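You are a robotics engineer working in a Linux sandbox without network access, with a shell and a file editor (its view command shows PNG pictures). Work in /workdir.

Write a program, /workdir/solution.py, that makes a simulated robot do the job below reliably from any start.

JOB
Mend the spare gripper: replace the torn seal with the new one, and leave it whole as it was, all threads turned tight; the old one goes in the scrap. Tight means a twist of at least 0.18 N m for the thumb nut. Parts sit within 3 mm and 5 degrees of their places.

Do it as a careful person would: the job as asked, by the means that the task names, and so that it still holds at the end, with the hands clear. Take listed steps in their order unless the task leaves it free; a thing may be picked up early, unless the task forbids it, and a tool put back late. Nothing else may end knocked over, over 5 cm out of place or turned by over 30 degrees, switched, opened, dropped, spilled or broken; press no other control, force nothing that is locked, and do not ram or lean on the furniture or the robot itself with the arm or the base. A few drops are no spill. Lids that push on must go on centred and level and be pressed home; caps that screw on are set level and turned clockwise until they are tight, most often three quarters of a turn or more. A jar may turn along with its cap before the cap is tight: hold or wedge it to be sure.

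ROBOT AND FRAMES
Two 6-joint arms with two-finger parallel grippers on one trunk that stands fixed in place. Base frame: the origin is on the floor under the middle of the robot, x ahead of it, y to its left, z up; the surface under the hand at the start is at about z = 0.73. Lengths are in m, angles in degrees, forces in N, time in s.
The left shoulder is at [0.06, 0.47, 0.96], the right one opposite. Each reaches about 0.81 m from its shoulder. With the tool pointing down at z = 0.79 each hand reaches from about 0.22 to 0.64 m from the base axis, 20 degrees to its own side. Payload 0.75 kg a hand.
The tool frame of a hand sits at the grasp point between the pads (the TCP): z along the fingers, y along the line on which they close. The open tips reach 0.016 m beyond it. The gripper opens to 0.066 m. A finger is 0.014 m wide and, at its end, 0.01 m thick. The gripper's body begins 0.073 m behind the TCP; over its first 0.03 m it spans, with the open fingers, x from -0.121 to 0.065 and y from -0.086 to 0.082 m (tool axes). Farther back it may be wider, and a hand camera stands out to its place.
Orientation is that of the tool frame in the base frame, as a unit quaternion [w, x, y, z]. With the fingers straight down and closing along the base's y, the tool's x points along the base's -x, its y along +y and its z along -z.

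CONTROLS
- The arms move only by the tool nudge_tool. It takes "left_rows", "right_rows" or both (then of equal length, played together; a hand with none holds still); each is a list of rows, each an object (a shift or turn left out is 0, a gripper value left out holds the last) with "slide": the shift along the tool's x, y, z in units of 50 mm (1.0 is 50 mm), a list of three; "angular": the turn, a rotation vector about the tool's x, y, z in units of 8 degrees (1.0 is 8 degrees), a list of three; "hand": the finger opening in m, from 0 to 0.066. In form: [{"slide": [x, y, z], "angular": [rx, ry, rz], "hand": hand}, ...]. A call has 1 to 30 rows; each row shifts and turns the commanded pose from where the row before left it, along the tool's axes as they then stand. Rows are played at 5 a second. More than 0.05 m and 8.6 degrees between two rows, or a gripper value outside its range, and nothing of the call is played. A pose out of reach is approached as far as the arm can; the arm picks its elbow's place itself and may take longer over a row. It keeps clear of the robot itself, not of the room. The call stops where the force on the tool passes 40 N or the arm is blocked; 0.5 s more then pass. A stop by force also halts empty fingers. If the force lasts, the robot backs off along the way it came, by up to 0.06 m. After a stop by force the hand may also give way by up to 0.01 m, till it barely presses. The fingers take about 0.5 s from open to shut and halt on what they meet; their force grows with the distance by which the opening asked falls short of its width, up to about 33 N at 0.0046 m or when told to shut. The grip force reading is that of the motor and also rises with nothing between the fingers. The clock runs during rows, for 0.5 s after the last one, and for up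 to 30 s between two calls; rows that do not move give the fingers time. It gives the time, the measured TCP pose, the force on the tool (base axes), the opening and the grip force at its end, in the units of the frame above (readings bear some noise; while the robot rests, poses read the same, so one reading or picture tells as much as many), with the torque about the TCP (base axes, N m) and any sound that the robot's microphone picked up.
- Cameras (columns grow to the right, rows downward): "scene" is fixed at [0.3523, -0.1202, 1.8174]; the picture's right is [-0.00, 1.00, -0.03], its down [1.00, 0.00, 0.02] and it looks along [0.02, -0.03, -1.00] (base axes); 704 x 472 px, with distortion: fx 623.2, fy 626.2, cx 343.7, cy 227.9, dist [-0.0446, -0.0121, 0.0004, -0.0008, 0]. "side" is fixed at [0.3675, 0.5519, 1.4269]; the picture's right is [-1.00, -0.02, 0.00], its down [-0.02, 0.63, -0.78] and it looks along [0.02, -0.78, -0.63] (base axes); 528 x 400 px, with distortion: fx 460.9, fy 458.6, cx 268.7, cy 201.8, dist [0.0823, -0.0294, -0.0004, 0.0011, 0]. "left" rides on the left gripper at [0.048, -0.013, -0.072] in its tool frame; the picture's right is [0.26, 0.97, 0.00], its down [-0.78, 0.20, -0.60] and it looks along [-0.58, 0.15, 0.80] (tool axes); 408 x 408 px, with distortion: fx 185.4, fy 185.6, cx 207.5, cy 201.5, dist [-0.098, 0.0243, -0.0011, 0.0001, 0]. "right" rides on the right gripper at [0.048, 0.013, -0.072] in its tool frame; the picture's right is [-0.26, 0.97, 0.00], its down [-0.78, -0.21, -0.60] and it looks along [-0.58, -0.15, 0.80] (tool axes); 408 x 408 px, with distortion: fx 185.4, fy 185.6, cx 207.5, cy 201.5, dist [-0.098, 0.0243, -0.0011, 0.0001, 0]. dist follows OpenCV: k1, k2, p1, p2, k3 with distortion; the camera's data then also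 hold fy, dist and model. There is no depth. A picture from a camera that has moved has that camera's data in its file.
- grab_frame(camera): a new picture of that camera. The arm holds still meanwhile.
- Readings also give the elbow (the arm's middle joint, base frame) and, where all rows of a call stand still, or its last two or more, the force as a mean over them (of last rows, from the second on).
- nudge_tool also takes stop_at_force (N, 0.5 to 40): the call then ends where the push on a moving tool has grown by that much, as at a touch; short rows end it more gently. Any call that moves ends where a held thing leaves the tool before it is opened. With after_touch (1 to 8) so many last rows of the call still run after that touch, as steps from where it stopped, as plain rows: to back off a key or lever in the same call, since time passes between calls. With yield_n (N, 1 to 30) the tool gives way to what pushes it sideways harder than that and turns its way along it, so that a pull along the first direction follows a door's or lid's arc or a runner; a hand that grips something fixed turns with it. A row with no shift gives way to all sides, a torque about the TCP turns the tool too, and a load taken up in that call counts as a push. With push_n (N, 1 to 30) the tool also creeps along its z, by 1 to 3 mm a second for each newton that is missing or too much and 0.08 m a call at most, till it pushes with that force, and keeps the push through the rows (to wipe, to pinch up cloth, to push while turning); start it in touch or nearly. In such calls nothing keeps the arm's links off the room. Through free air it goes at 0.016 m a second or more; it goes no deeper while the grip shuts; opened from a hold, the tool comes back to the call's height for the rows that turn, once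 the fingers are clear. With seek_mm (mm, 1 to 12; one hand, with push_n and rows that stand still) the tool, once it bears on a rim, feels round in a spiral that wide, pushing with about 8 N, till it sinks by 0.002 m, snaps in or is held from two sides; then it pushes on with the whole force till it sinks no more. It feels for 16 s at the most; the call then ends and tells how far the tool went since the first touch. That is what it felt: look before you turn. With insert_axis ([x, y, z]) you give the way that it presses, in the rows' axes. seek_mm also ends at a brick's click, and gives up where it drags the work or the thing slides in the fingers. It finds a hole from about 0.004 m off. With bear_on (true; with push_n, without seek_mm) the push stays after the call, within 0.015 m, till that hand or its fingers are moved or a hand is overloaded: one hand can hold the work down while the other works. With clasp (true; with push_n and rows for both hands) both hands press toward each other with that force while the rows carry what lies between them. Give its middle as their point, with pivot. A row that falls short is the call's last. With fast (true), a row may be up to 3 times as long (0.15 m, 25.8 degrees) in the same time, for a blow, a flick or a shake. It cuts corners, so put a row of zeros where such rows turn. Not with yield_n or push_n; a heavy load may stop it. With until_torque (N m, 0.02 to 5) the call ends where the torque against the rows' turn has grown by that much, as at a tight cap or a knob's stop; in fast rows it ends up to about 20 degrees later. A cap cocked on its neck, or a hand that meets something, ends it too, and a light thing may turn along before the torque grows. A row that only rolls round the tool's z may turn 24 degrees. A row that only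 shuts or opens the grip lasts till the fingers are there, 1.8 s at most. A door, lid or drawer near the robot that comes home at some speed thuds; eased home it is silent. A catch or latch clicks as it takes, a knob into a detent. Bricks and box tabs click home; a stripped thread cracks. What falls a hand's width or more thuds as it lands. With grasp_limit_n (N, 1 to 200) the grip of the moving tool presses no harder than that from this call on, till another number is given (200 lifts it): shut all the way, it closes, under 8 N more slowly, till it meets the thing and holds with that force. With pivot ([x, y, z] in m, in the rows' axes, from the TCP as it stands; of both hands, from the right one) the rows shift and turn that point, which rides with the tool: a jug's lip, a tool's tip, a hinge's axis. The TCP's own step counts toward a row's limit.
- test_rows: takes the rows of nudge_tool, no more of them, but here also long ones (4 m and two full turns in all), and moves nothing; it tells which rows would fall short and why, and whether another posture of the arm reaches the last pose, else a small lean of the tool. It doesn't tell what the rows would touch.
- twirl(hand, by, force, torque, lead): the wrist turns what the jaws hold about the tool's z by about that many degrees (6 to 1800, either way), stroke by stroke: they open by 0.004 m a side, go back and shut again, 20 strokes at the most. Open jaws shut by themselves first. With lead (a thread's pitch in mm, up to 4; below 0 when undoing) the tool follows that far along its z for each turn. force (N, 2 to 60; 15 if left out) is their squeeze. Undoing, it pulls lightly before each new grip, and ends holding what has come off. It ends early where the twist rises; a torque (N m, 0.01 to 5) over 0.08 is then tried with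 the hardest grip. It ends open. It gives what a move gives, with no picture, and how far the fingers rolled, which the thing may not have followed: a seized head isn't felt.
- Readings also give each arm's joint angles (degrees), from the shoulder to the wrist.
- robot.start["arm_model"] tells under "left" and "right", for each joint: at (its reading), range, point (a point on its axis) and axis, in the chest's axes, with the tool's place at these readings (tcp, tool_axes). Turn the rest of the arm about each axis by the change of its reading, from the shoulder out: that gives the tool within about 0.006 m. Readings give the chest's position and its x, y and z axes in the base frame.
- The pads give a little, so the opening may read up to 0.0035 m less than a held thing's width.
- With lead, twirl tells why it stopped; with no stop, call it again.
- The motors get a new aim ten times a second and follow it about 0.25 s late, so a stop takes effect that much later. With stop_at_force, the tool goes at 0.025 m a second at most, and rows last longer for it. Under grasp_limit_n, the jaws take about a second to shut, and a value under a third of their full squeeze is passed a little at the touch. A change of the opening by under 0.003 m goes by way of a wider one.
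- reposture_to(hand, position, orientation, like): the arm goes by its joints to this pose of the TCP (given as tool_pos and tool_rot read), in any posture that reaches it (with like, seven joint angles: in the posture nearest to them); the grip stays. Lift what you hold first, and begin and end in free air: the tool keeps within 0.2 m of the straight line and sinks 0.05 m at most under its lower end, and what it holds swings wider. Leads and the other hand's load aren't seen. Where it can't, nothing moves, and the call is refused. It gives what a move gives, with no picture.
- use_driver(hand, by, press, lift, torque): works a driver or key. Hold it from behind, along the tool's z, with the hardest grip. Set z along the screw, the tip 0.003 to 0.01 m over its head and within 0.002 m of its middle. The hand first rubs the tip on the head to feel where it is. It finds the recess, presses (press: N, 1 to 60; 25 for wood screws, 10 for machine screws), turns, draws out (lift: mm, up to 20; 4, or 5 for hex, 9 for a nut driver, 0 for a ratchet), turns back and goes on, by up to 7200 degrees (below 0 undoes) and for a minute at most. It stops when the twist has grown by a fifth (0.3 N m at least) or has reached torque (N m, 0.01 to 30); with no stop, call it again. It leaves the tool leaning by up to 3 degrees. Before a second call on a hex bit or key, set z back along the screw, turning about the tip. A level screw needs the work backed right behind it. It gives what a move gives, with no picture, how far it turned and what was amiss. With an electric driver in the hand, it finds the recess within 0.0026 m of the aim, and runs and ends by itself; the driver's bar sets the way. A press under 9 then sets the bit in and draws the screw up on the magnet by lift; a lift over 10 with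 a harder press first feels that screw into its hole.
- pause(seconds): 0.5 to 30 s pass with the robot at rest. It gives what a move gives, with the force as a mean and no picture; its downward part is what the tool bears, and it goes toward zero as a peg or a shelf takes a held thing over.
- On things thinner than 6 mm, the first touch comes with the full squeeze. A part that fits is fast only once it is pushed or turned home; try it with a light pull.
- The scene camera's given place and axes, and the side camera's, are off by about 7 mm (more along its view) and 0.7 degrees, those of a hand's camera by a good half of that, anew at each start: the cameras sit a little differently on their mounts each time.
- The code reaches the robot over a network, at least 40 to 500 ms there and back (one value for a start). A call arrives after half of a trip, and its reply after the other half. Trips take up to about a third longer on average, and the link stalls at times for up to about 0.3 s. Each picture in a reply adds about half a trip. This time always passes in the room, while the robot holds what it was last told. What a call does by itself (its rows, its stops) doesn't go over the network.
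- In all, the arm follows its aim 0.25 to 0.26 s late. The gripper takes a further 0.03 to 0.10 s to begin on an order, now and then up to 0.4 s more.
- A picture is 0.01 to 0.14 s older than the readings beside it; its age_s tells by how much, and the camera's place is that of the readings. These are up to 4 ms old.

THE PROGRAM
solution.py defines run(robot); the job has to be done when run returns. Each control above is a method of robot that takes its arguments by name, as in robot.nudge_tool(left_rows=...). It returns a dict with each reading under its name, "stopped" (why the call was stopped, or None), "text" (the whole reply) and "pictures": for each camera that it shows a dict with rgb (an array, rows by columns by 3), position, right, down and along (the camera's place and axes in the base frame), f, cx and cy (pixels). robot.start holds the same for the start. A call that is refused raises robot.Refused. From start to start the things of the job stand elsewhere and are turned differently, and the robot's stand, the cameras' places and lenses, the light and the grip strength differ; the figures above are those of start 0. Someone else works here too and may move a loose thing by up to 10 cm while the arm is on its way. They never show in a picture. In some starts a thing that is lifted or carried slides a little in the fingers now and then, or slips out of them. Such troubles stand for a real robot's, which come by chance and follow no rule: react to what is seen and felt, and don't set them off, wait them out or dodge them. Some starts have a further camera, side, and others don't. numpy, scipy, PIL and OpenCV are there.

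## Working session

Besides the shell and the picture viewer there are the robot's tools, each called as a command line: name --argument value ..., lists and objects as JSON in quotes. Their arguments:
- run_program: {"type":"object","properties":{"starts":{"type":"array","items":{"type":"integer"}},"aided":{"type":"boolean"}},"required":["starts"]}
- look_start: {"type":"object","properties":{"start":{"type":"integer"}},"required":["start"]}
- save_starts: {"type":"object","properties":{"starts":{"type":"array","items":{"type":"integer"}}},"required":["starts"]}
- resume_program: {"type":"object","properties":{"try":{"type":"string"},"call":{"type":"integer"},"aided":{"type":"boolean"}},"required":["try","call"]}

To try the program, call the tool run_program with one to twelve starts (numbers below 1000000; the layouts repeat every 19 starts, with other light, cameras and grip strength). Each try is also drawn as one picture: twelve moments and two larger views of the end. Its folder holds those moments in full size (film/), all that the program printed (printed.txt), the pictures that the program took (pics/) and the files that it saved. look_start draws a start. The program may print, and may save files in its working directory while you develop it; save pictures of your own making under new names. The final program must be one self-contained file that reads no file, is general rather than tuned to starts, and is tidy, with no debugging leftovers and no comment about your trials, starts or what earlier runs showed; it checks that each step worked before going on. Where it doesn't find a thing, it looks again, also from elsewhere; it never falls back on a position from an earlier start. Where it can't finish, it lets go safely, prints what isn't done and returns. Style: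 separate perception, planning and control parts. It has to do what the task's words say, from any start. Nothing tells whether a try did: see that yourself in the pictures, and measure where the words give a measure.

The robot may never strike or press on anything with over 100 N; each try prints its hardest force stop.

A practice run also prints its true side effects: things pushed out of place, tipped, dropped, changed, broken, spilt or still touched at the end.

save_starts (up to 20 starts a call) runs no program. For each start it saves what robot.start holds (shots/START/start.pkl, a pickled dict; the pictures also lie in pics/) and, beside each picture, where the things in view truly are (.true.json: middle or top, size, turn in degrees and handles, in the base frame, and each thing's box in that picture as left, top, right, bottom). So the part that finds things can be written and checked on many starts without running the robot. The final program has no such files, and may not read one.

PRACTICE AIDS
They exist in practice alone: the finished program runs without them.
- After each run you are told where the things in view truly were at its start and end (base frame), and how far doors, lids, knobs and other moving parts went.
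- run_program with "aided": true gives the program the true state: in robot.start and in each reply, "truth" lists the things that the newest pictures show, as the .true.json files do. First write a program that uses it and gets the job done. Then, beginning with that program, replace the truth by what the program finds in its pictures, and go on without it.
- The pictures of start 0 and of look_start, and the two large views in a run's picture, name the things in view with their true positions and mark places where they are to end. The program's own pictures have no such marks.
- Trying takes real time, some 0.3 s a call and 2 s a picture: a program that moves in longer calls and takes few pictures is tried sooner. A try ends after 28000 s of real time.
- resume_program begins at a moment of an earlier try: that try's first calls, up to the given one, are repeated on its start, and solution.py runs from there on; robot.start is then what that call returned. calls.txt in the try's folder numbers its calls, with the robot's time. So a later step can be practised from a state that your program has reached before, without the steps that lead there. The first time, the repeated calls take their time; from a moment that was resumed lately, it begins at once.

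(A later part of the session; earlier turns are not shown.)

```bash
cd /workdir; cat src/h_skills.py src/z_job.py
```

```text
# ----------------------------------------------------------------------------
# Control: what the hands can do
# ----------------------------------------------------------------------------

CRUISE, CAREFUL, GENTLE = 32 * MM, 9 * MM, 5 * MM       # the tool's way in one row
PRESS = 4 * MM                                           # how far a thing is aimed beyond where it comes to rest
STROKE, NUT_CLEAR = 155 * DEG, 34 * MM                   # half a stroke of the wrist; the jaws' opening between strokes
SNUG, TIGHT = 0.12, 0.26                                 # N m beyond the wrist's own friction


class Hands:
    """Looks, takes, carries, fits and screws, with one hand over the bench at a time."""

    def __init__(self, bench, arms):
        self.bench, self.arms, self.eyes = bench, arms, Eyes(bench)

    def travel(self, arm, goal, opening=None, free=True):
        """Goes to a pose over whatever is in the way."""
        for other in self.arms:
            if other is not arm:
                self.go_home(other)
        self.cross(arm, goal, opening, free)

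    def cross(self, arm, goal, opening=None, free=True):
        hold, points = arm.held, hand_points(max(arm.width, opening or 0))
        if hold:
            points = np.r_[points, apply(hold.T, thing_points(hold.thing.kind))]
        rise, *way = route(arm, goal, Terrain(self.bench, hold and hold.thing), points)
        if arm.glide((rise, CAREFUL), *((T, CRUISE) for T in way), (goal, CAREFUL), opening=opening, free=free):
            raise Trouble(f"the {arm.side} hand met something on its way")

    def go_home(self, arm):
        if np.linalg.norm(arm.tool[:3, 3] - home_of(arm)[:3, 3]) > 40 * MM:
            self.cross(arm, home_of(arm))

    def look_at(self, arm, target, height, yaw=0.0):
        """A view of a point from that high over the table, or None if the arm cannot get one."""
        T = viewpoint(arm, target, height, Terrain(self.bench), yaw)
        if T is None:
            return None
        self.travel(arm, T, OPEN)
        return arm.look()

    def find(self, thing):
        """Looks for a thing round where it was last seen, from one place after another."""
        centre = thing.last_seen
        ring = [centre + 0.11 * rot((0, 0, angle))[:, 0] for angle in np.array([180, 60, -60, 120, -120, 0]) * DEG]
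        looks = [(centre, 0.2, 0, 0.12), (centre, 0.2, 90, 0.15), (centre, 0.2, -90, 0.15),
                 *((target, 0.2, 0, 0.15) for target in ring), *((2 * target - centre, 0.28, 0, 0.2) for target in ring)]
        for target, height, yaw, radius in looks:
            arm = min(self.arms, key=lambda arm: np.linalg.norm(target - arm.linkage.shoulder) + 0.1 * self.arms.index(arm))
            view = self.look_at(arm, target, height, yaw * DEG)
            for leaning in (False, True) if view else ():
                T = self.eyes.search(view, thing, target, radius, leaning)
                if T is not None:
                    return self.bench.note(thing, T)
        raise Trouble(f"the {thing.name} cannot be found")

    def confirm(self, view, thing):
        """Checks in a view that a thing is about where it is thought to be, and notes where exactly."""
        place = self.bench.where(thing)
        if thing.seated:
            self.eyes.sight_stand(view)
        T = self.eyes.locate(view, thing)
        if T is not None:
            self.bench.note(thing, T)
        elif not thing.fast:
            self.bench.lose(thing, place[:3, 3])
            raise Trouble(f"the {thing.name} is not where it was")

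    def reach(self, plan):
        """Brings the open jaws round a thing; returns the tool's aim."""
        arm, hold, thing = plan.arm, plan.hold, plan.hold.thing
        self.travel(arm, backed(plan.tool, hover_height(hold)), hold.grasp.opening)
        self.confirm(arm.look(), thing)
        moved = gap(plan.place, self.bench.where(thing))
        if np.linalg.norm(moved[:3]) > 9 * MM or np.linalg.norm(moved[3:]) > 9 * DEG:
            raise Trouble(f"the {thing.name} lies otherwise than planned")
        T = plan.place @ step(moved) @ inv(plan.place) @ plan.tool
        above = backed(T, hover_height(hold) - 22 * MM)
        arm.glide((above, CAREFUL))
        arm.settle(above, across=1.8 * MM, height=5 * MM, spin=2 * DEG)
        if arm.glide((T, CAREFUL), free=False):
            raise Trouble(f"the jaws met something on their way to the {thing.name}")
        arm.settle(T, across=2 * MM, height=1.2 * MM, spin=3 * DEG, tries=2, free=False)
        return T

    def take(self, plan):
        arm, hold, thing = plan.arm, plan.hold, plan.hold.thing
        T = self.reach(plan)
        if thing.kind is NUT and thing.seated:
            self.unscrew(arm, thing)
            hold.T = shift(z=arm.tool[2, 3] - self.bench.where(thing)[2, 3] - hold.T[2, 3]) @ hold.T
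        elif abs(arm.grip(0) - hold.grasp.width) < 3 * MM:
            hold.T = shift(*gap(arm.tool, T)[:3] * (1, 0, 1)) @ hold.T
        else:
            raise Trouble(f"the jaws did not close well on the {thing.name}")
        arm.held = hold
        self.bench.lose(thing, arm.tool[:3, 3])

    def let_go(self, arm):
        """Opens the jaws without first easing off, backs away and looks at what was left there."""
        hold, thing = arm.held, arm.held.thing
        self.bench.note(thing, arm.tool @ hold.T)
        arm.held = None
        arm.grip(hold.grasp.release)
        arm.glide((backed(arm.tool, hover_height(hold)), CAREFUL))
        self.confirm(arm.look(), thing)

    def set_down(self, arm, goal):
        self.travel(arm, shift(z=-PRESS) @ goal @ inv(arm.held.T), free=False)
        self.let_go(arm)

    def scrap(self, arm, goal):
        """Lays the held thing into the tray, after a look past it to see that the tray is still there."""
        tray = self.bench.tray
        within, T = inv(tray.pose) @ goal, shift(z=70 * MM) @ goal @ inv(arm.held.T)
        self.travel(arm, min((T @ shift(y=side * 60 * MM) for side in (1, -1)), key=lambda T: T[0, 3]))
        self.confirm(arm.look(), tray)
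        self.set_down(arm, tray.pose @ within)

    def fit(self, arm, goal):
        """Threads the held part on to its posts or studs and lets it go on its seat."""
        hold, bench, thing = arm.held, self.bench, arm.held.thing
        seat = bench.seat_of(thing)
        seat = min((seat @ alike for alike in thing.kind.alike), key=lambda T: np.linalg.norm(gap(bench.stand @ T, goal)))
        gates = {NUT: [STUD_TOP], FINGER: [POST_TOP]}.get(thing.kind, [POST_TOP, STUD_TOP])

        def tool_at(height):
            return bench.stand @ shift(z=height - seat[2, 3]) @ seat @ inv(hold.T)

        def height():
            return (arm.tool @ hold.T)[2, 3] - bench.level

        def passes(gate):
            T = arm.lifted(tool_at(gate), 3.5 * MM)
            if np.linalg.norm(gap(arm.tool, T)[:3]) > 5 * MM:
                arm.glide((T, GENTLE))
            arm.settle(T, hold.T[:3, 3], across=0.7 * MM, height=2 * MM, spin=0.5 * MM / thing.kind.radius)
            for attempt in range(3):
                depth = height() - gate + (4 + attempt) * MM
                arm.stir(depth, hold.T[:3, 3], 1.5 * MM * attempt) if attempt else arm.sink(depth)
                if height() < gate - 2.5 * MM:
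                    return True
            return False

        for _ in range(3):
            self.travel(arm, tool_at(gates[0] + 22 * MM))
            view = arm.look()
            if not self.eyes.check_hold(view):
                raise Trouble(f"the {thing.name} has shifted in the jaws")
            self.eyes.sight_stand(view)
            if strain(arm, tool_at(seat[2, 3])) == np.inf or tool_at(0)[2, 2] > -np.cos(30 * DEG):
                raise Trouble(f"the {thing.name} sits too crooked in the jaws")
            if all(passes(gate) for gate in gates):
                break
        else:
            raise Trouble(f"the {thing.name} does not go on")
        arm.heard = ""
        if thing.kind is not NUT:
            for beyond in mm(5, 8, 11, 14):
                arm.glide((tool_at(seat[2, 3] - beyond), GENTLE), free=False)
                if clicked(arm) if thing.kind is FINGER else height() < seat[2, 3] + 1.5 * MM:
                    break
        self.let_go(arm)
        thing.fast = thing.seated and (thing.kind is not NUT) and (thing.kind is not FINGER or clicked(arm))

    def regrip(self, arm, nut, roll):
        """Opens the jaws a little, rolls the wrist back and takes the nut again."""
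        arm.relax(NUT_CLEAR)
        over = (self.bench.stand @ nut.seat)[:3, 3]
        T = arm.tool
        T[:3, 3] = *over[:2], np.clip(T[2, 3], over[2] + 20 * MM, over[2] + 24 * MM)
        arm.settle(T, across=2.5 * MM, height=1.5 * MM, tries=2, free=False)
        arm.roll(roll - arm.q[5])
        if abs(arm.grip(0) - 2 * NUT_RADIUS) > 3.5 * MM:
            raise Trouble("the jaws did not close well on the thumb nut")

    def unscrew(self, arm, nut):
        """Turns a nut back till it follows a light pull; ends with the jaws shut on it."""
        due = 6.5 * 2 * np.pi * nut.fast
        for _ in range(20):
            self.regrip(arm, nut, STROKE)
            arm.roll(-2 * STROKE)
            due -= STROKE - arm.q[5]
            if due < 0:
                nut.fast, before = False, arm.tool
                arm.sink(-8 * MM)
                if arm.tool[2, 3] - before[2, 3] > 4.5 * MM:
                    return arm.glide((before, GENTLE), free=False)
        raise Trouble("a thumb nut does not come off")

    def screw_down(self, arm, nut):
        """Turns a nut on till its twist has grown well beyond the wrist's own friction."""
        idle = []
        for _ in range(16):
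            self.regrip(arm, nut, -STROKE)
            while arm.q[5] < STROKE - 15 * DEG:
                if not arm.roll(min(STROKE - arm.q[5], 200 * DEG), 8 * DEG, until_torque=SNUG):
                    idle.append(arm.twist)
                    continue
                friction = np.clip(np.median(idle), 0.03, 0.1) if idle else 0.1
                for count in range(12):
                    if arm.q[5] > STROKE + 8 * DEG or (count > 2 and arm.twist < friction + SNUG / 2):
                        break
                    arm.roll(4 * DEG)
                    if arm.twist > friction + TIGHT:
                        return
        raise Trouble("a thumb nut does not get tight")

    def tighten(self, plan):
        arm, nut = plan.arm, plan.hold.thing
        self.reach(plan)
        self.screw_down(arm, nut)
        arm.relax(NUT_CLEAR)
        arm.glide((backed(arm.tool, hover_height(plan.hold)), CAREFUL))
        nut.fast, view = True, arm.look()
        self.eyes.sight_stand(view)
        T = self.eyes.locate(view, nut)
        if T is not None and (inv(self.bench.where(nut)) @ T)[2, 3] > 0.6 * NUT_TRAVEL:
            nut.fast = False
            raise Trouble("a thumb nut is not down on the plate")

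    def recover(self, trouble):
        """After a step that failed: puts down what is still held and backs away with open jaws."""
        for arm in self.arms:
            hold = arm.held
            if hold and not isinstance(trouble, Slipped):
                arm.relax()
                terrain, kind = Terrain(self.bench), hold.thing.kind
                for rest in kind.rests:
                    goals = table_goals(self.bench, hold.thing, self.arms[0], arm, terrain, rest, arm.tool[:3, 3])
                    goal, _ = best_goal(arm, hold, arm.tool, goals, terrain)
                    if goal is not None:
                        return self.set_down(arm, goal)
            if hold:
                self.bench.lose(hold.thing, arm.tool[:3, 3])
                arm.held = None
            if Terrain(self.bench).clearance(arm.tool, hand_points(arm.width)) < 15 * MM or hold:
                arm.relax(min(OPEN, max(arm.width, 20 * MM) + 10 * MM))
                arm.glide((backed(arm.tool, 40 * MM), CAREFUL), free=False)


def clicked(arm):
    """Whether a catch was heard to take, and not to come undone since."""
    return arm.heard.rfind("snap") > arm.heard.rfind("pop")


# ----------------------------------------------------------------------------
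# The job
# ----------------------------------------------------------------------------

class Job:
    """Takes the spare gripper apart, changes its seal and puts it together again."""

    ATTEMPTS = 12

    def __init__(self, robot):
        start, sides = robot.start, ("right", "left")
        chest = pose(start["chest position"], Rotation.from_matrix(np.array(start["chest axes"]).T).as_matrix())
        linkages = {side: Linkage(start["arm_model"][side], chest) for side in sides}
        calibration = Calibration(linkages, {side: linkages[side].angles(reading_pose(start, side)) for side in sides})
        self.robot, self.bench = robot, Bench(calibration)
        self.arms = [Arm(robot, side, linkages[side], calibration) for side in sides]
        self.hands = Hands(self.bench, self.arms)
        bench = self.bench
        self.steps = [*((thing, "table") for thing in (*bench.fingers, *bench.nuts, bench.plate)), (bench.torn, "tray"),
                      *((thing, "seat") for thing in (bench.seal, bench.plate, *bench.nuts, *bench.fingers))]

    def survey(self):
        """Finds the spare gripper, calibrates both hands on it, finds the tray and the new seal and maps the table."""
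        bench, hands, eyes, views = self.bench, self.hands, self.hands.eyes, []
        for arm in self.arms:
            first = View(arm, self.robot.start["pictures"][arm.side])
            arm.glide((home_of(arm), CRUISE), opening=OPEN)
            views.append(arm.look())
            arm.mount = fit_mount(arm, [first, views[-1]])
        for x, y in ((0.33, -0.15), (0.33, 0.15), (0.42, -0.2), (0.42, 0.2), (0.3, 0), (0.4, -0.4), (0.4, 0.4)):
            arm = self.arms[y > 0]
            hands.go_home(self.arms[y <= 0])
            arm.glide((upright((x, y, TABLE + 0.33)) @ FLIP, CRUISE))
            views.append(arm.look())
            if eyes.sight_stand(views[-1]):
                break
        else:
            raise Trouble("the spare gripper cannot be found")
        self.arms.sort(key=lambda arm: np.linalg.norm(arm.linkage.shoulder - bench.stand[:3, 3]))
        worker, helper = self.arms
        for arm, aside, height, yaw in ((worker, (-0.02, -0.03), 0.28, 90), (worker, (-0.02, 0.03), 0.28, -90),
                                        (helper, (0, 0), 0.3, 0), (helper, (-0.06, 0.05), 0.26, 25)):
            view = hands.look_at(arm, bench.stand[:3, 3] + (*aside, 0), height, yaw * DEG)
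            if view:
                eyes.sight_stand(view)
                views.append(view)
        for thing in (bench.tray, bench.seal):
            sightings = (eyes.search(view, thing, view.camera[:3, 3], 0.35) for view in views[::-1 if thing.seat is not None else 1])
            T = next((T for T in sightings if T is not None), None)
            if T is None:
                thing.last_seen = bench.stand[:3, 3] + (0, 0.2 if thing is bench.seal else -0.2, 0)
                hands.find(thing)
            else:
                bench.note(thing, T)
        bench.block = upright((*bench.seal.pose[:2, 3], bench.level), yaw_of(bench.seal.pose))
        for view in views:
            bench.add_view(view.top(bench.level))
        reserve_spots(bench, worker, helper)

    def arrived(self, thing, destination):
        if destination == "seat":
            return thing.seated and thing.fast
        if thing.seated:
            return False
        if destination == "tray":
            return self.bench.in_tray(thing) == 1
        return self.bench.height_of(thing) < 12 * MM and self.bench.in_tray(thing) == 0

    def advance(self, thing, destination):
        """Makes one move toward the destination."""
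        hands = self.hands
        plan = plan_move(self.bench, self.arms, thing, destination)
        if plan is None:
            self.bench.lose(thing, self.bench.where(thing)[:3, 3])
            raise Trouble(f"there is no way to take the {thing.name}")
        if destination == "seat" and thing.seated and thing.kind is NUT:
            return hands.tighten(plan)
        hands.take(plan)
        if not plan.final:
            hands.set_down(plan.arm, plan.goal)
        elif destination == "tray":
            hands.scrap(plan.arm, plan.goal)
        else:
            hands.fit(plan.arm, plan.goal)

    def bring(self, thing, destination):
        """Gets a thing to the table, into the tray or fast on its seat, in as many moves as it takes."""
        trouble = None
        for _ in range(self.ATTEMPTS):
            try:
                if trouble:
                    self.hands.recover(trouble)
                trouble = None
                for wanted in (self.bench.tray, thing):
                    if self.bench.where(wanted) is None:
                        self.hands.find(wanted)
                if self.arrived(thing, destination):
                    return
                self.advance(thing, destination)
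            except (Trouble, self.robot.Refused) as error:
                print("trying again:", error)
                trouble = error
        raise Trouble(f"the {thing.name} could not be brought to the {destination}")

    def mend(self):
        self.survey()
        while self.steps:
            self.bring(*self.steps[0])
            self.steps.pop(0)

    def withdraw(self, trouble):
        try:
            self.hands.recover(trouble)
        except (Trouble, self.robot.Refused) as error:
            print(error)
        for arm in self.arms:
            self.hands.go_home(arm)


def run(robot):
    job, trouble = Job(robot), None
    try:
        job.mend()
    except (Trouble, robot.Refused) as error:
        trouble = error
        print("stopped:", error)
    job.withdraw(trouble)
    for thing, destination in job.steps:
        print(f"not done: {thing.name} to the {destination}")
```

```bash
cd /workdir; cat src/d_calibration.py src/d_world.py src/d_zeyes.py
```

```text
# ----------------------------------------------------------------------------
# Perception: where the hands truly are
# ----------------------------------------------------------------------------

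class Calibration:
    """Kalman filter over each arm's joint offsets and local error, and the place of the spare gripper."""

    BLOCK = {"left": 0, "right": 12}
    STAND = slice(24, 28)
    LOCAL = spread(1.0, 0.22)
    JITTER = spread(0.35, 0.06)

    def __init__(self, linkages, angles):
        self.linkages = linkages
        self.state = np.zeros(28)
        self.covariance = np.eye(28)
        self.anchor = {}
        for side, first in self.BLOCK.items():
            lever = linkages[side].jacobian(angles[side])[:3]
            information = np.eye(6) / (2.5 * DEG) ** 2 + lever.T @ lever / (10 * MM) ** 2
            self.covariance[first:first + 6, first:first + 6] = np.linalg.inv(information)
            self.covariance[first + 6:first + 12, first + 6:first + 12] = self.LOCAL
            self.anchor[side] = linkages[side].tool(angles[side])

    def place_stand(self, T):
        self.state[self.STAND] = *T[:3, 3], yaw_of(T)
        self.covariance[self.STAND, :] = self.covariance[:, self.STAND] = 0
        self.covariance[self.STAND, self.STAND] = np.diag([0.05, 0.05, 0.005, 10 * DEG]) ** 2

    def stand(self, state=None):
        x, y, z, yaw = (self.state if state is None else state)[self.STAND]
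        return upright((x, y, z), yaw)

    def offsets(self, side):
        return self.state[self.BLOCK[side]:][:6]

    def _local(self, side, read, state):
        """The local error, which fades with the distance from where it was seen."""
        away = gap(self.anchor[side], read)
        keep = np.exp(-np.linalg.norm(away[:3]) / 0.25 - np.linalg.norm(away[3:]) / (150 * DEG))
        return keep, keep * state[self.BLOCK[side] + 6:][:6]

    def true_tool(self, side, q, state=None):
        state = self.state if state is None else state
        linkage = self.linkages[side]
        T = linkage.tool(q + state[self.BLOCK[side]:][:6])
        _, local = self._local(side, linkage.tool(q), state)
        return pose(T[:3, 3] + local[:3], rot(local[3:]) @ T[:3, :3])

    def angles_for(self, side, T):
        """The angles that the motors read when the tool truly is at T."""
        linkage, offsets = self.linkages[side], self.offsets(side)
        _, local = self._local(side, linkage.tool(linkage.angles(T) - offsets), self.state)
        return linkage.angles(pose(T[:3, 3] - local[:3], rot(-local[3:]) @ T[:3, :3])) - offsets

    def move_anchor(self, side, q):
        read = self.linkages[side].tool(q)
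        keep, local = self._local(side, read, self.state)
        part = slice(self.BLOCK[side] + 6, self.BLOCK[side] + 12)
        self.state[part] = local
        self.covariance[part, :] *= keep
        self.covariance[:, part] *= keep
        self.covariance[part, part] += (1 - keep ** 2) * self.LOCAL
        self.anchor[side] = read

    def _linearise(self, side, q, mount, state):
        def seen(values):
            return inv(self.true_tool(side, q, values) @ mount) @ self.stand(values)
        T = seen(state)
        slope = np.zeros((6, 28))
        for k in [*range(self.BLOCK[side], self.BLOCK[side] + 12), *range(24, 28)]:
            slope[:, k] = gap(T, seen(state + 1e-4 * np.eye(28)[k])) / 1e-4
        carry = adjoint(inv(mount @ T))
        return T, slope, carry @ self.JITTER @ carry.T

    def expect(self, side, q, mount):
        """The spare gripper's expected pose in a hand camera's frame, and its covariance."""
        self.move_anchor(side, q)
        T, slope, jitter = self._linearise(side, q, mount, self.state)
        return T, slope @ self.covariance @ slope.T + jitter

    def update(self, side, q, mount, fit):
        self.move_anchor(side, q)
        state = self.state.copy()
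        noise = np.linalg.inv(fit.information + np.linalg.inv(spread(200, 60)))
        for _ in range(3):
            T, slope, jitter = self._linearise(side, q, mount, state)
            gain = self.covariance @ slope.T @ np.linalg.inv(slope @ self.covariance @ slope.T + jitter + noise)
            state = self.state + gain @ (gap(T, fit.T) + slope @ (state - self.state))
        self.state = state
        self.covariance -= gain @ slope @ self.covariance
        self.covariance = (self.covariance + self.covariance.T) / 2


# ----------------------------------------------------------------------------
# Perception: what lies where on the bench
# ----------------------------------------------------------------------------

CELL = TopView.CELL
MAP_LOW, MAP_HIGH = np.array([0.1, -0.8]), np.array([0.8, 0.8])
MAP_SHAPE = tuple(np.ceil((MAP_HIGH - MAP_LOW) / CELL - 1e-6).astype(int))


def cells(points):
    """Rows and columns of the bench's map under the points."""
    index = np.round((points[..., :2] - MAP_LOW) / CELL).astype(int)
    return np.clip(index[..., 0], 0, MAP_SHAPE[0] - 1), np.clip(index[..., 1], 0, MAP_SHAPE[1] - 1)


def map_pixels(points):
    return ((points[:, :2] - MAP_LOW) / CELL)[:, ::-1]


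def paint(image, pixels, value, margin):
    """Fills the hull of the pixels, grown by the margin."""
    angles = np.arange(8) * np.pi / 4
    grown = np.clip(pixels, -3000, 3000)[:, None] + margin / CELL * np.c_[np.cos(angles), np.sin(angles)]
    cv2.fillConvexPoly(image, cv2.convexHull(np.round(16 * grown.reshape(-1, 2)).astype(np.int32)), value, shift=4)


class Thing:
    """A loose thing or a part of the spare gripper. Its pose is None while it is on its seat or not known."""

    def __init__(self, name, kind, seat=None, seated=False):
        self.name, self.kind, self.seat = name, kind, seat
        self.seated = self.fast = seated
        self.pose = self.last_seen = self.spot = None


class Bench:
    """The spare gripper, the loose things and the bare table between them."""

    def __init__(self, calibration):
        self.calibration = calibration
        ends = (1, -1)
        self.fingers = [Thing("finger", FINGER, upright((0, end * POST_Y, PLATE_TOP + MM), (end < 0) * np.pi), True)
                        for end in ends]
        self.nuts = [Thing("thumb nut", NUT, shift(0, end * STUD_Y, PLATE_TOP), True) for end in ends]
        self.plate = Thing("cover plate", PLATE, shift(z=BODY_TOP + SEAL_THICK), True)
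        self.torn = Thing("torn seal", TORN_SEAL, shift(z=BODY_TOP), True)
        self.seal = Thing("new seal", NEW_SEAL, shift(z=BODY_TOP))
        self.tray = Thing("scrap tray", TRAY)
        self.things = [*self.fingers, *self.nuts, self.plate, self.torn, self.seal, self.tray]
        self.block = None
        self.seen, self.plain, self.bare = np.zeros((3, *MAP_SHAPE), bool)
        self.strange = np.zeros(MAP_SHAPE, np.float32)

    @property
    def stand(self):
        return self.calibration.stand()

    @property
    def level(self):
        return self.stand[2, 3]

    def seat_of(self, thing):
        """Where a part sits on the spare gripper; a nut that is not screwed down sits on the stud's tip."""
        return shift(z=NUT_TRAVEL * (thing.kind is NUT and not thing.fast)) @ thing.seat

    def where(self, thing):
        return self.stand @ self.seat_of(thing) if thing.seated else thing.pose

    def note(self, thing, T):
        """Takes in where a thing was seen."""
        thing.seated = thing.seat is not None and self.sits(thing, T)
        T = shift(z=self.level - T[2, 3]) @ T if thing is self.tray else T
        thing.pose, thing.last_seen = None if thing.seated else T, T[:3, 3]
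        thing.fast &= thing.seated

    def lose(self, thing, near):
        thing.seated = thing.fast = False
        thing.pose, thing.last_seen = None, near

    def sits(self, thing, T):
        """Whether a part at this pose is on its seat."""
        off = inv(self.stand @ thing.seat) @ T
        rise = off[2, 3] - np.clip(off[2, 3], 0, NUT_TRAVEL * (thing.kind is NUT))
        askew = wrap(yaw_of(off), 2 * np.pi / thing.kind.symmetry) * (thing.kind is not NUT)
        return (np.linalg.norm(off[:2, 3]) < 4 * MM and abs(rise) < 4 * MM and
                max(tilt_of(off), abs(askew)) * thing.kind.radius < 3.5 * MM)

    def height_of(self, thing):
        """How far a thing's lowest point is over the table."""
        return apply(self.where(thing), thing.kind.hull)[:, 2].min() - self.level

    def in_tray(self, thing):
        """The share of a thing's corners that lie within the tray's walls."""
        corners = apply(inv(self.tray.pose) @ self.where(thing), thing.kind.hull)
        return np.mean(np.all(np.abs(corners[:, :2]) < TRAY.hull.max(0)[:2] + 2 * MM, 1))

    def assembly(self, without=None):
        """The shape of the spare gripper as it is now."""
        shape = Shape().include(STAND)
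        for thing in self.things:
            if thing.seated and thing is not without:
                shape.include(thing.kind.shape, self.seat_of(thing))
        return shape.done()

    def solids(self, without=None):
        """The corners, in the base frame, of each convex piece of what is known to stand on the table."""
        placed = [(self.stand, STAND.corners), (self.block, BLOCK)]
        placed += [(self.where(thing), thing.kind.body) for thing in self.things if thing is not without]
        return [apply(T, corners) for T, body in placed if T is not None for corners in body]

    def add_view(self, top):
        """Notes where a picture shows the bare table, and where it shows something that is not known."""
        light, colour = top.lab[..., 0], np.hypot(top.lab[..., 1], top.lab[..., 2])
        steep = np.sqrt(np.sum(top.dx ** 2 + top.dy ** 2, 2))
        near = top.valid & (top.grain < 4.5 * MM)
        known = np.zeros(MAP_SHAPE, np.uint8)
        tray = self.tray.pose
        for corners in self.solids() + ([] if tray is None else [apply(tray, TRAY.hull)]):
            paint(known, top.project(apply(inv(top.camera), corners)), 1, 12 * MM)
        robot = cv2.dilate(cv2.morphologyEx(np.uint8(light < 36), cv2.MORPH_OPEN, disc(3)), disc(5))
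        plain = cv2.erode(np.uint8(near & (light > 40) & (colour < 9) & (steep < 1.6)), disc(2))
        _, labels, stats, _ = cv2.connectedComponentsWithStats(cv2.morphologyEx(plain, cv2.MORPH_OPEN, disc(7)))
        wide = stats[:, cv2.CC_STAT_AREA] * CELL ** 2 > 0.09 ** 2
        self.plain |= cv2.dilate(np.uint8(wide[labels] & (labels > 0)), disc(2)) > 0
        self.seen |= cv2.erode(np.uint8(near), disc(3)).astype(bool) & (known == 0) & (robot == 0)
        labels = cv2.connectedComponents(np.uint8(self.plain | (known > 0)))[1]
        self.bare |= self.plain & (labels == np.bincount(labels[self.plain], minlength=1).argmax())
        self.strange = self.strange_heights()

    def strange_heights(self):
        """Heights for whatever else covers the table, taken to rise steeply from where the bare table ends."""
        strange = cv2.morphologyEx(np.uint8(self.seen & ~self.bare), cv2.MORPH_OPEN, disc(8))
        strange = cv2.morphologyEx(strange, cv2.MORPH_CLOSE, disc(25)) & ~self.bare
        depth = cv2.distanceTransform(cv2.dilate(strange, disc(3)), cv2.DIST_L2, 5)
        large = cv2.morphologyEx(strange, cv2.MORPH_OPEN, np.ones((35, 35), np.uint8))
        run = np.cumsum(large, 0, np.float32)
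        behind = run - np.maximum.accumulate(np.where(large, 0, run), 0)
        return np.minimum(2.2 * CELL * np.maximum(depth, behind), 0.28)


# ----------------------------------------------------------------------------
# Perception: reading the hands' pictures
# ----------------------------------------------------------------------------

class View:
    """A hand camera's picture, with the arm's angles and the jaws that stand in its way."""

    def __init__(self, arm, data):
        self.arm, self.picture = arm, Picture(data)
        self.q = arm.linkage.angles(self.picture.reported @ inv(arm.given_mount))
        self.jaws = jaws_shape(arm.width)

    @property
    def camera(self):
        return self.arm.calibration.true_tool(self.arm.side, self.q) @ self.arm.mount

    def top(self, level, low=MAP_LOW, high=MAP_HIGH):
        return TopView(self.picture, self.camera, level, low, high)

    def hand(self, with_load=True):
        """What of the hand and its load is in the way, for fit_shape."""
        tool, held = inv(self.arm.mount), self.arm.held
        return [(self.jaws, tool, 1.5 * MM)] + ([(held.thing.kind.shape, tool @ held.T, 2 * MM)] if held and with_load else [])


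def refit(picture, shape, T, covariance, blockers, rounds=2):
    """Fits a shape in rounds of shrinking doubt."""
    fit = None
    for k in range(rounds):
        fit = fit_shape(picture, shape, T, covariance / 3 ** k, blockers)
        if fit is None:
            return None
        T = fit.T
    return fit


def about(point, covariance):
    """A pose covariance whose turns are about a point."""
    return adjoint(shift(*point)) @ covariance @ adjoint(shift(*point)).T


def fit_mount(arm, views):
    """Where the hand's camera truly sits, from the outline of the jaws in its pictures."""
    given = arm.given_mount
    covariance = adjoint(given) @ spread(3.5, 0.3) @ adjoint(given).T
    twists = []
    for view in views:
        first = fit_shape(view.picture, view.jaws, inv(given), covariance)
        fit = polish(view.picture, view.jaws, first.T, inv(given), np.linalg.inv(covariance), ())
        if fit.match > 0.8:
            twists.append(gap(inv(given), fit.T))
    return inv(inv(given) @ step(np.median(twists, 0))) if twists else given


def tiles_round(centre, radius, level, half=40 * MM):
    steps = np.arange(-np.ceil(radius / half / 2 - 0.5), radius / half / 2 + 0.5) * 2 * half
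    return [((centre[0] + x, centre[1] + y, level), half) for x in steps for y in steps
            if np.hypot(x, y) < radius + half and MAP_LOW[0] + 0.05 < centre[0] + x < MAP_HIGH[0]]


def coloured_tiles(top, tiles, colour, height, reach):
    """The tiles near which the picture has the colour, for something that high over them."""
    pixels = np.argwhere(colour(top.lab) & top.valid)[::3, ::-1]
    kept = []
    for centre, half in tiles:
        middle = apply(inv(top.camera), np.add(centre, (0, 0, height)))
        size = (half + reach) * top.K[0, 0] / max(middle[2], 0.02)
        if np.sum(np.abs(pixels - top.project(middle)).max(1) < size) > 6:
            kept.append((centre, half))
    return kept


def distinct(poses, middle, count):
    """The first few poses that differ from each other."""
    kept = []
    for T in poses:
        if len(kept) < count and all(np.linalg.norm(apply(T, middle) - apply(other, middle)) > 12 * MM or
                                     np.abs(np.abs(np.diag(T.T @ other)[:3]) - 1).max() > 0.05 or
                                     T[:3, 2] @ other[:3, 2] < 0 for other in kept):
            kept.append(T)
    return kept


class Eyes:
    """Keeps the bench and the arms' calibration up to date from the hands' pictures."""

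    GOOD = 0.6

    def __init__(self, bench):
        self.bench, self.calibration = bench, bench.calibration
        self.found_stand = False

    def sight_stand(self, view, without=None):
        """Takes the spare gripper as a landmark, if the picture shows it well."""
        arm, shape = view.arm, self.bench.assembly(without)
        if not arm.sightings:
            fit = self.sweep_for_stand(view, shape)
        else:
            T, covariance = self.calibration.expect(arm.side, view.q, arm.mount)
            fit = refit(view.picture, shape, T, covariance, view.hand(), 1 + (arm.sightings < 4))
        if fit is None or fit.match < self.GOOD or fit.count < (70 if arm.sightings else 200):
            return False
        if not self.found_stand:
            T = view.camera @ fit.T
            self.calibration.place_stand(upright((*T[:2, 3], TABLE), yaw_of(T)))
            self.found_stand = True
        self.calibration.update(arm.side, view.q, arm.mount, fit)
        arm.sightings += 1
        return True

    def sweep_for_stand(self, view, shape):
        if self.found_stand:
            tiles = tiles_round(self.bench.stand[:2, 3], 0.08, TABLE)
            yaws = yaw_of(self.bench.stand) + np.arange(-12, 13, 6) * DEG
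        else:
            tiles, yaws = tiles_round(view.camera[:2, 3], 0.36, TABLE), np.arange(-90, 90, 6) * DEG
        top = view.top(TABLE)
        tiles = coloured_tiles(top, tiles, is_brass if self.bench.nuts[0].seated else is_pale, PLATE_TOP, STUD_Y)
        poses = sweep(top, shape, [turn(z=yaw) for yaw in yaws], tiles, 3 * MM)
        covariance = about((0, 0, PLATE_TOP), spread((7, 7, 12), 4))
        fits = [refit(view.picture, shape, inv(view.camera) @ T, covariance, view.hand())
                for T in distinct(poses, (0, 0, 0), 4)]
        return max(filter(None, fits), key=lambda fit: fit.score, default=None)

    def blockers(self, view, thing):
        back = inv(view.camera)
        others = [(other.kind.shape, back @ other.pose, -1 * MM) for other in self.bench.things
                  if other is not thing and other.pose is not None and other.kind is not TRAY]
        return [*view.hand(), (self.bench.assembly(thing), back @ self.bench.stand, -1 * MM), *others]

    def believable(self, view, kind, fit, blockers):
        """Whether enough of a thing's edges were found, and its colour lies between them."""
        if fit is None or fit.match < self.GOOD or fit.count < min(0.2 * len(kind.shape.point), 70):
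            return False
        seen = apply(fit.T, kind.skin)
        seen = seen[view.picture.inside(view.picture.project(seen))]
        for shape, place, margin in blockers:
            seen = seen[~shape.hides(inv(place)[:3, 3], apply(inv(place), seen), margin)]
        return len(seen) > 1 and kind.colour(view.picture.sample(view.picture.lab, view.picture.project(seen))).mean() > 0.5

    def best_of(self, view, thing, poses, covariance):
        """The thing's pose, fitted from whichever of the poses the picture bears out best, or None."""
        blockers, kind = self.blockers(view, thing), thing.kind
        fits = [refit(view.picture, kind.shape, inv(view.camera) @ T, about(kind.middle, covariance), blockers)
                for T in poses]
        twins = [self.bench.where(other) for other in self.bench.things if other.kind is kind and other is not thing]
        fits = [fit for fit in fits if self.believable(view, kind, fit, blockers) and not any(
            T is not None and np.linalg.norm(apply(view.camera @ fit.T, kind.middle) - apply(T, kind.middle)) < 18 * MM
            for T in twins)]
        if not fits:
            return None
        return tidied(kind, view.camera @ max(fits, key=lambda fit: fit.score).T)

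    def locate(self, view, thing, doubt=4):
        """The pose of a thing that lies within a few millimetres of where it is thought to be, or None."""
        return self.best_of(view, thing, [self.bench.where(thing)], spread(doubt, (1.5, 1.5, doubt)))

    def search(self, view, thing, centre, radius, leaning=False):
        """The pose of a thing that lies anywhere within the radius, on the table or on the spare gripper, or None."""
        bench, kind = self.bench, thing.kind
        reach = radius + 0.22
        top = view.top(bench.level, np.maximum(centre[:2] - reach, MAP_LOW - 0.1), centre[:2] + reach)
        tiles = tiles_round(centre, radius, bench.level + (7 * MM if kind is NEW_SEAL else 0))
        if thing.last_seen is not None and kind is not TRAY:
            heights = [POST_TOP] if kind.slab else [PLATE_TOP]
            tiles += [(apply(bench.stand, (0, y, z)), 36 * MM) for y in (-40 * MM, 40 * MM) for z in heights]
        tiles = coloured_tiles(top, tiles, kind.colour, 10 * MM, 10 * MM)
        poses = [] if thing.seat is None else [bench.stand @ bench.seat_of(thing)]
        for rest in kind.rests + (kind.leans if leaning else []):
            poses += distinct(sweep(top, kind.shape, kind.turned(rest), tiles, 3 * MM), kind.middle,
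                              4 if rest is kind.rests[0] else 2)
        return self.best_of(view, thing, poses, spread((4, 4, 7), 8 if leaning else (2, 2, 4)))

    def check_hold(self, view):
        """Finds how the held thing sits between the jaws."""
        arm, hold = view.arm, view.arm.held
        kind = hold.thing.kind
        for covariance in (spread((1.5, 1.5, 3), 1.5), spread((4, 4, 6), 7)):
            fit = refit(view.picture, kind.shape, inv(arm.mount) @ hold.T, covariance, view.hand(False), 1)
            if fit and fit.match > self.GOOD:
                T = arm.mount @ fit.T
                straight = kind is NUT and T[:3, 2] @ hold.T[:3, 2] > np.cos(5 * DEG)
                hold.T = pose(T[:3, 3], hold.T[:3, :3]) if straight else T
                return True
        return False


def tidied(kind, T):
    """The pose set upright if it nearly is; a nut is also turned about its own axis till its x is level."""
    R, axis = T[:3, :3], T[:3, 2]
    if kind is NUT:
        plumb = abs(axis[2]) > np.cos(8 * DEG)
        axis = np.array([0, 0, np.sign(axis[2])]) if plumb else axis
        across = np.array([1.0, 0, 0]) if plumb else unit(np.cross((0, 0, 1), axis))
        R = np.c_[across, np.cross(axis, across), axis]
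    elif tilt_of(T) * kind.radius < 2.5 * MM or kind is TRAY:
        R = rot((0, 0, yaw_of(T)))
    return pose(apply(T, kind.middle) - R @ kind.middle, R)
```

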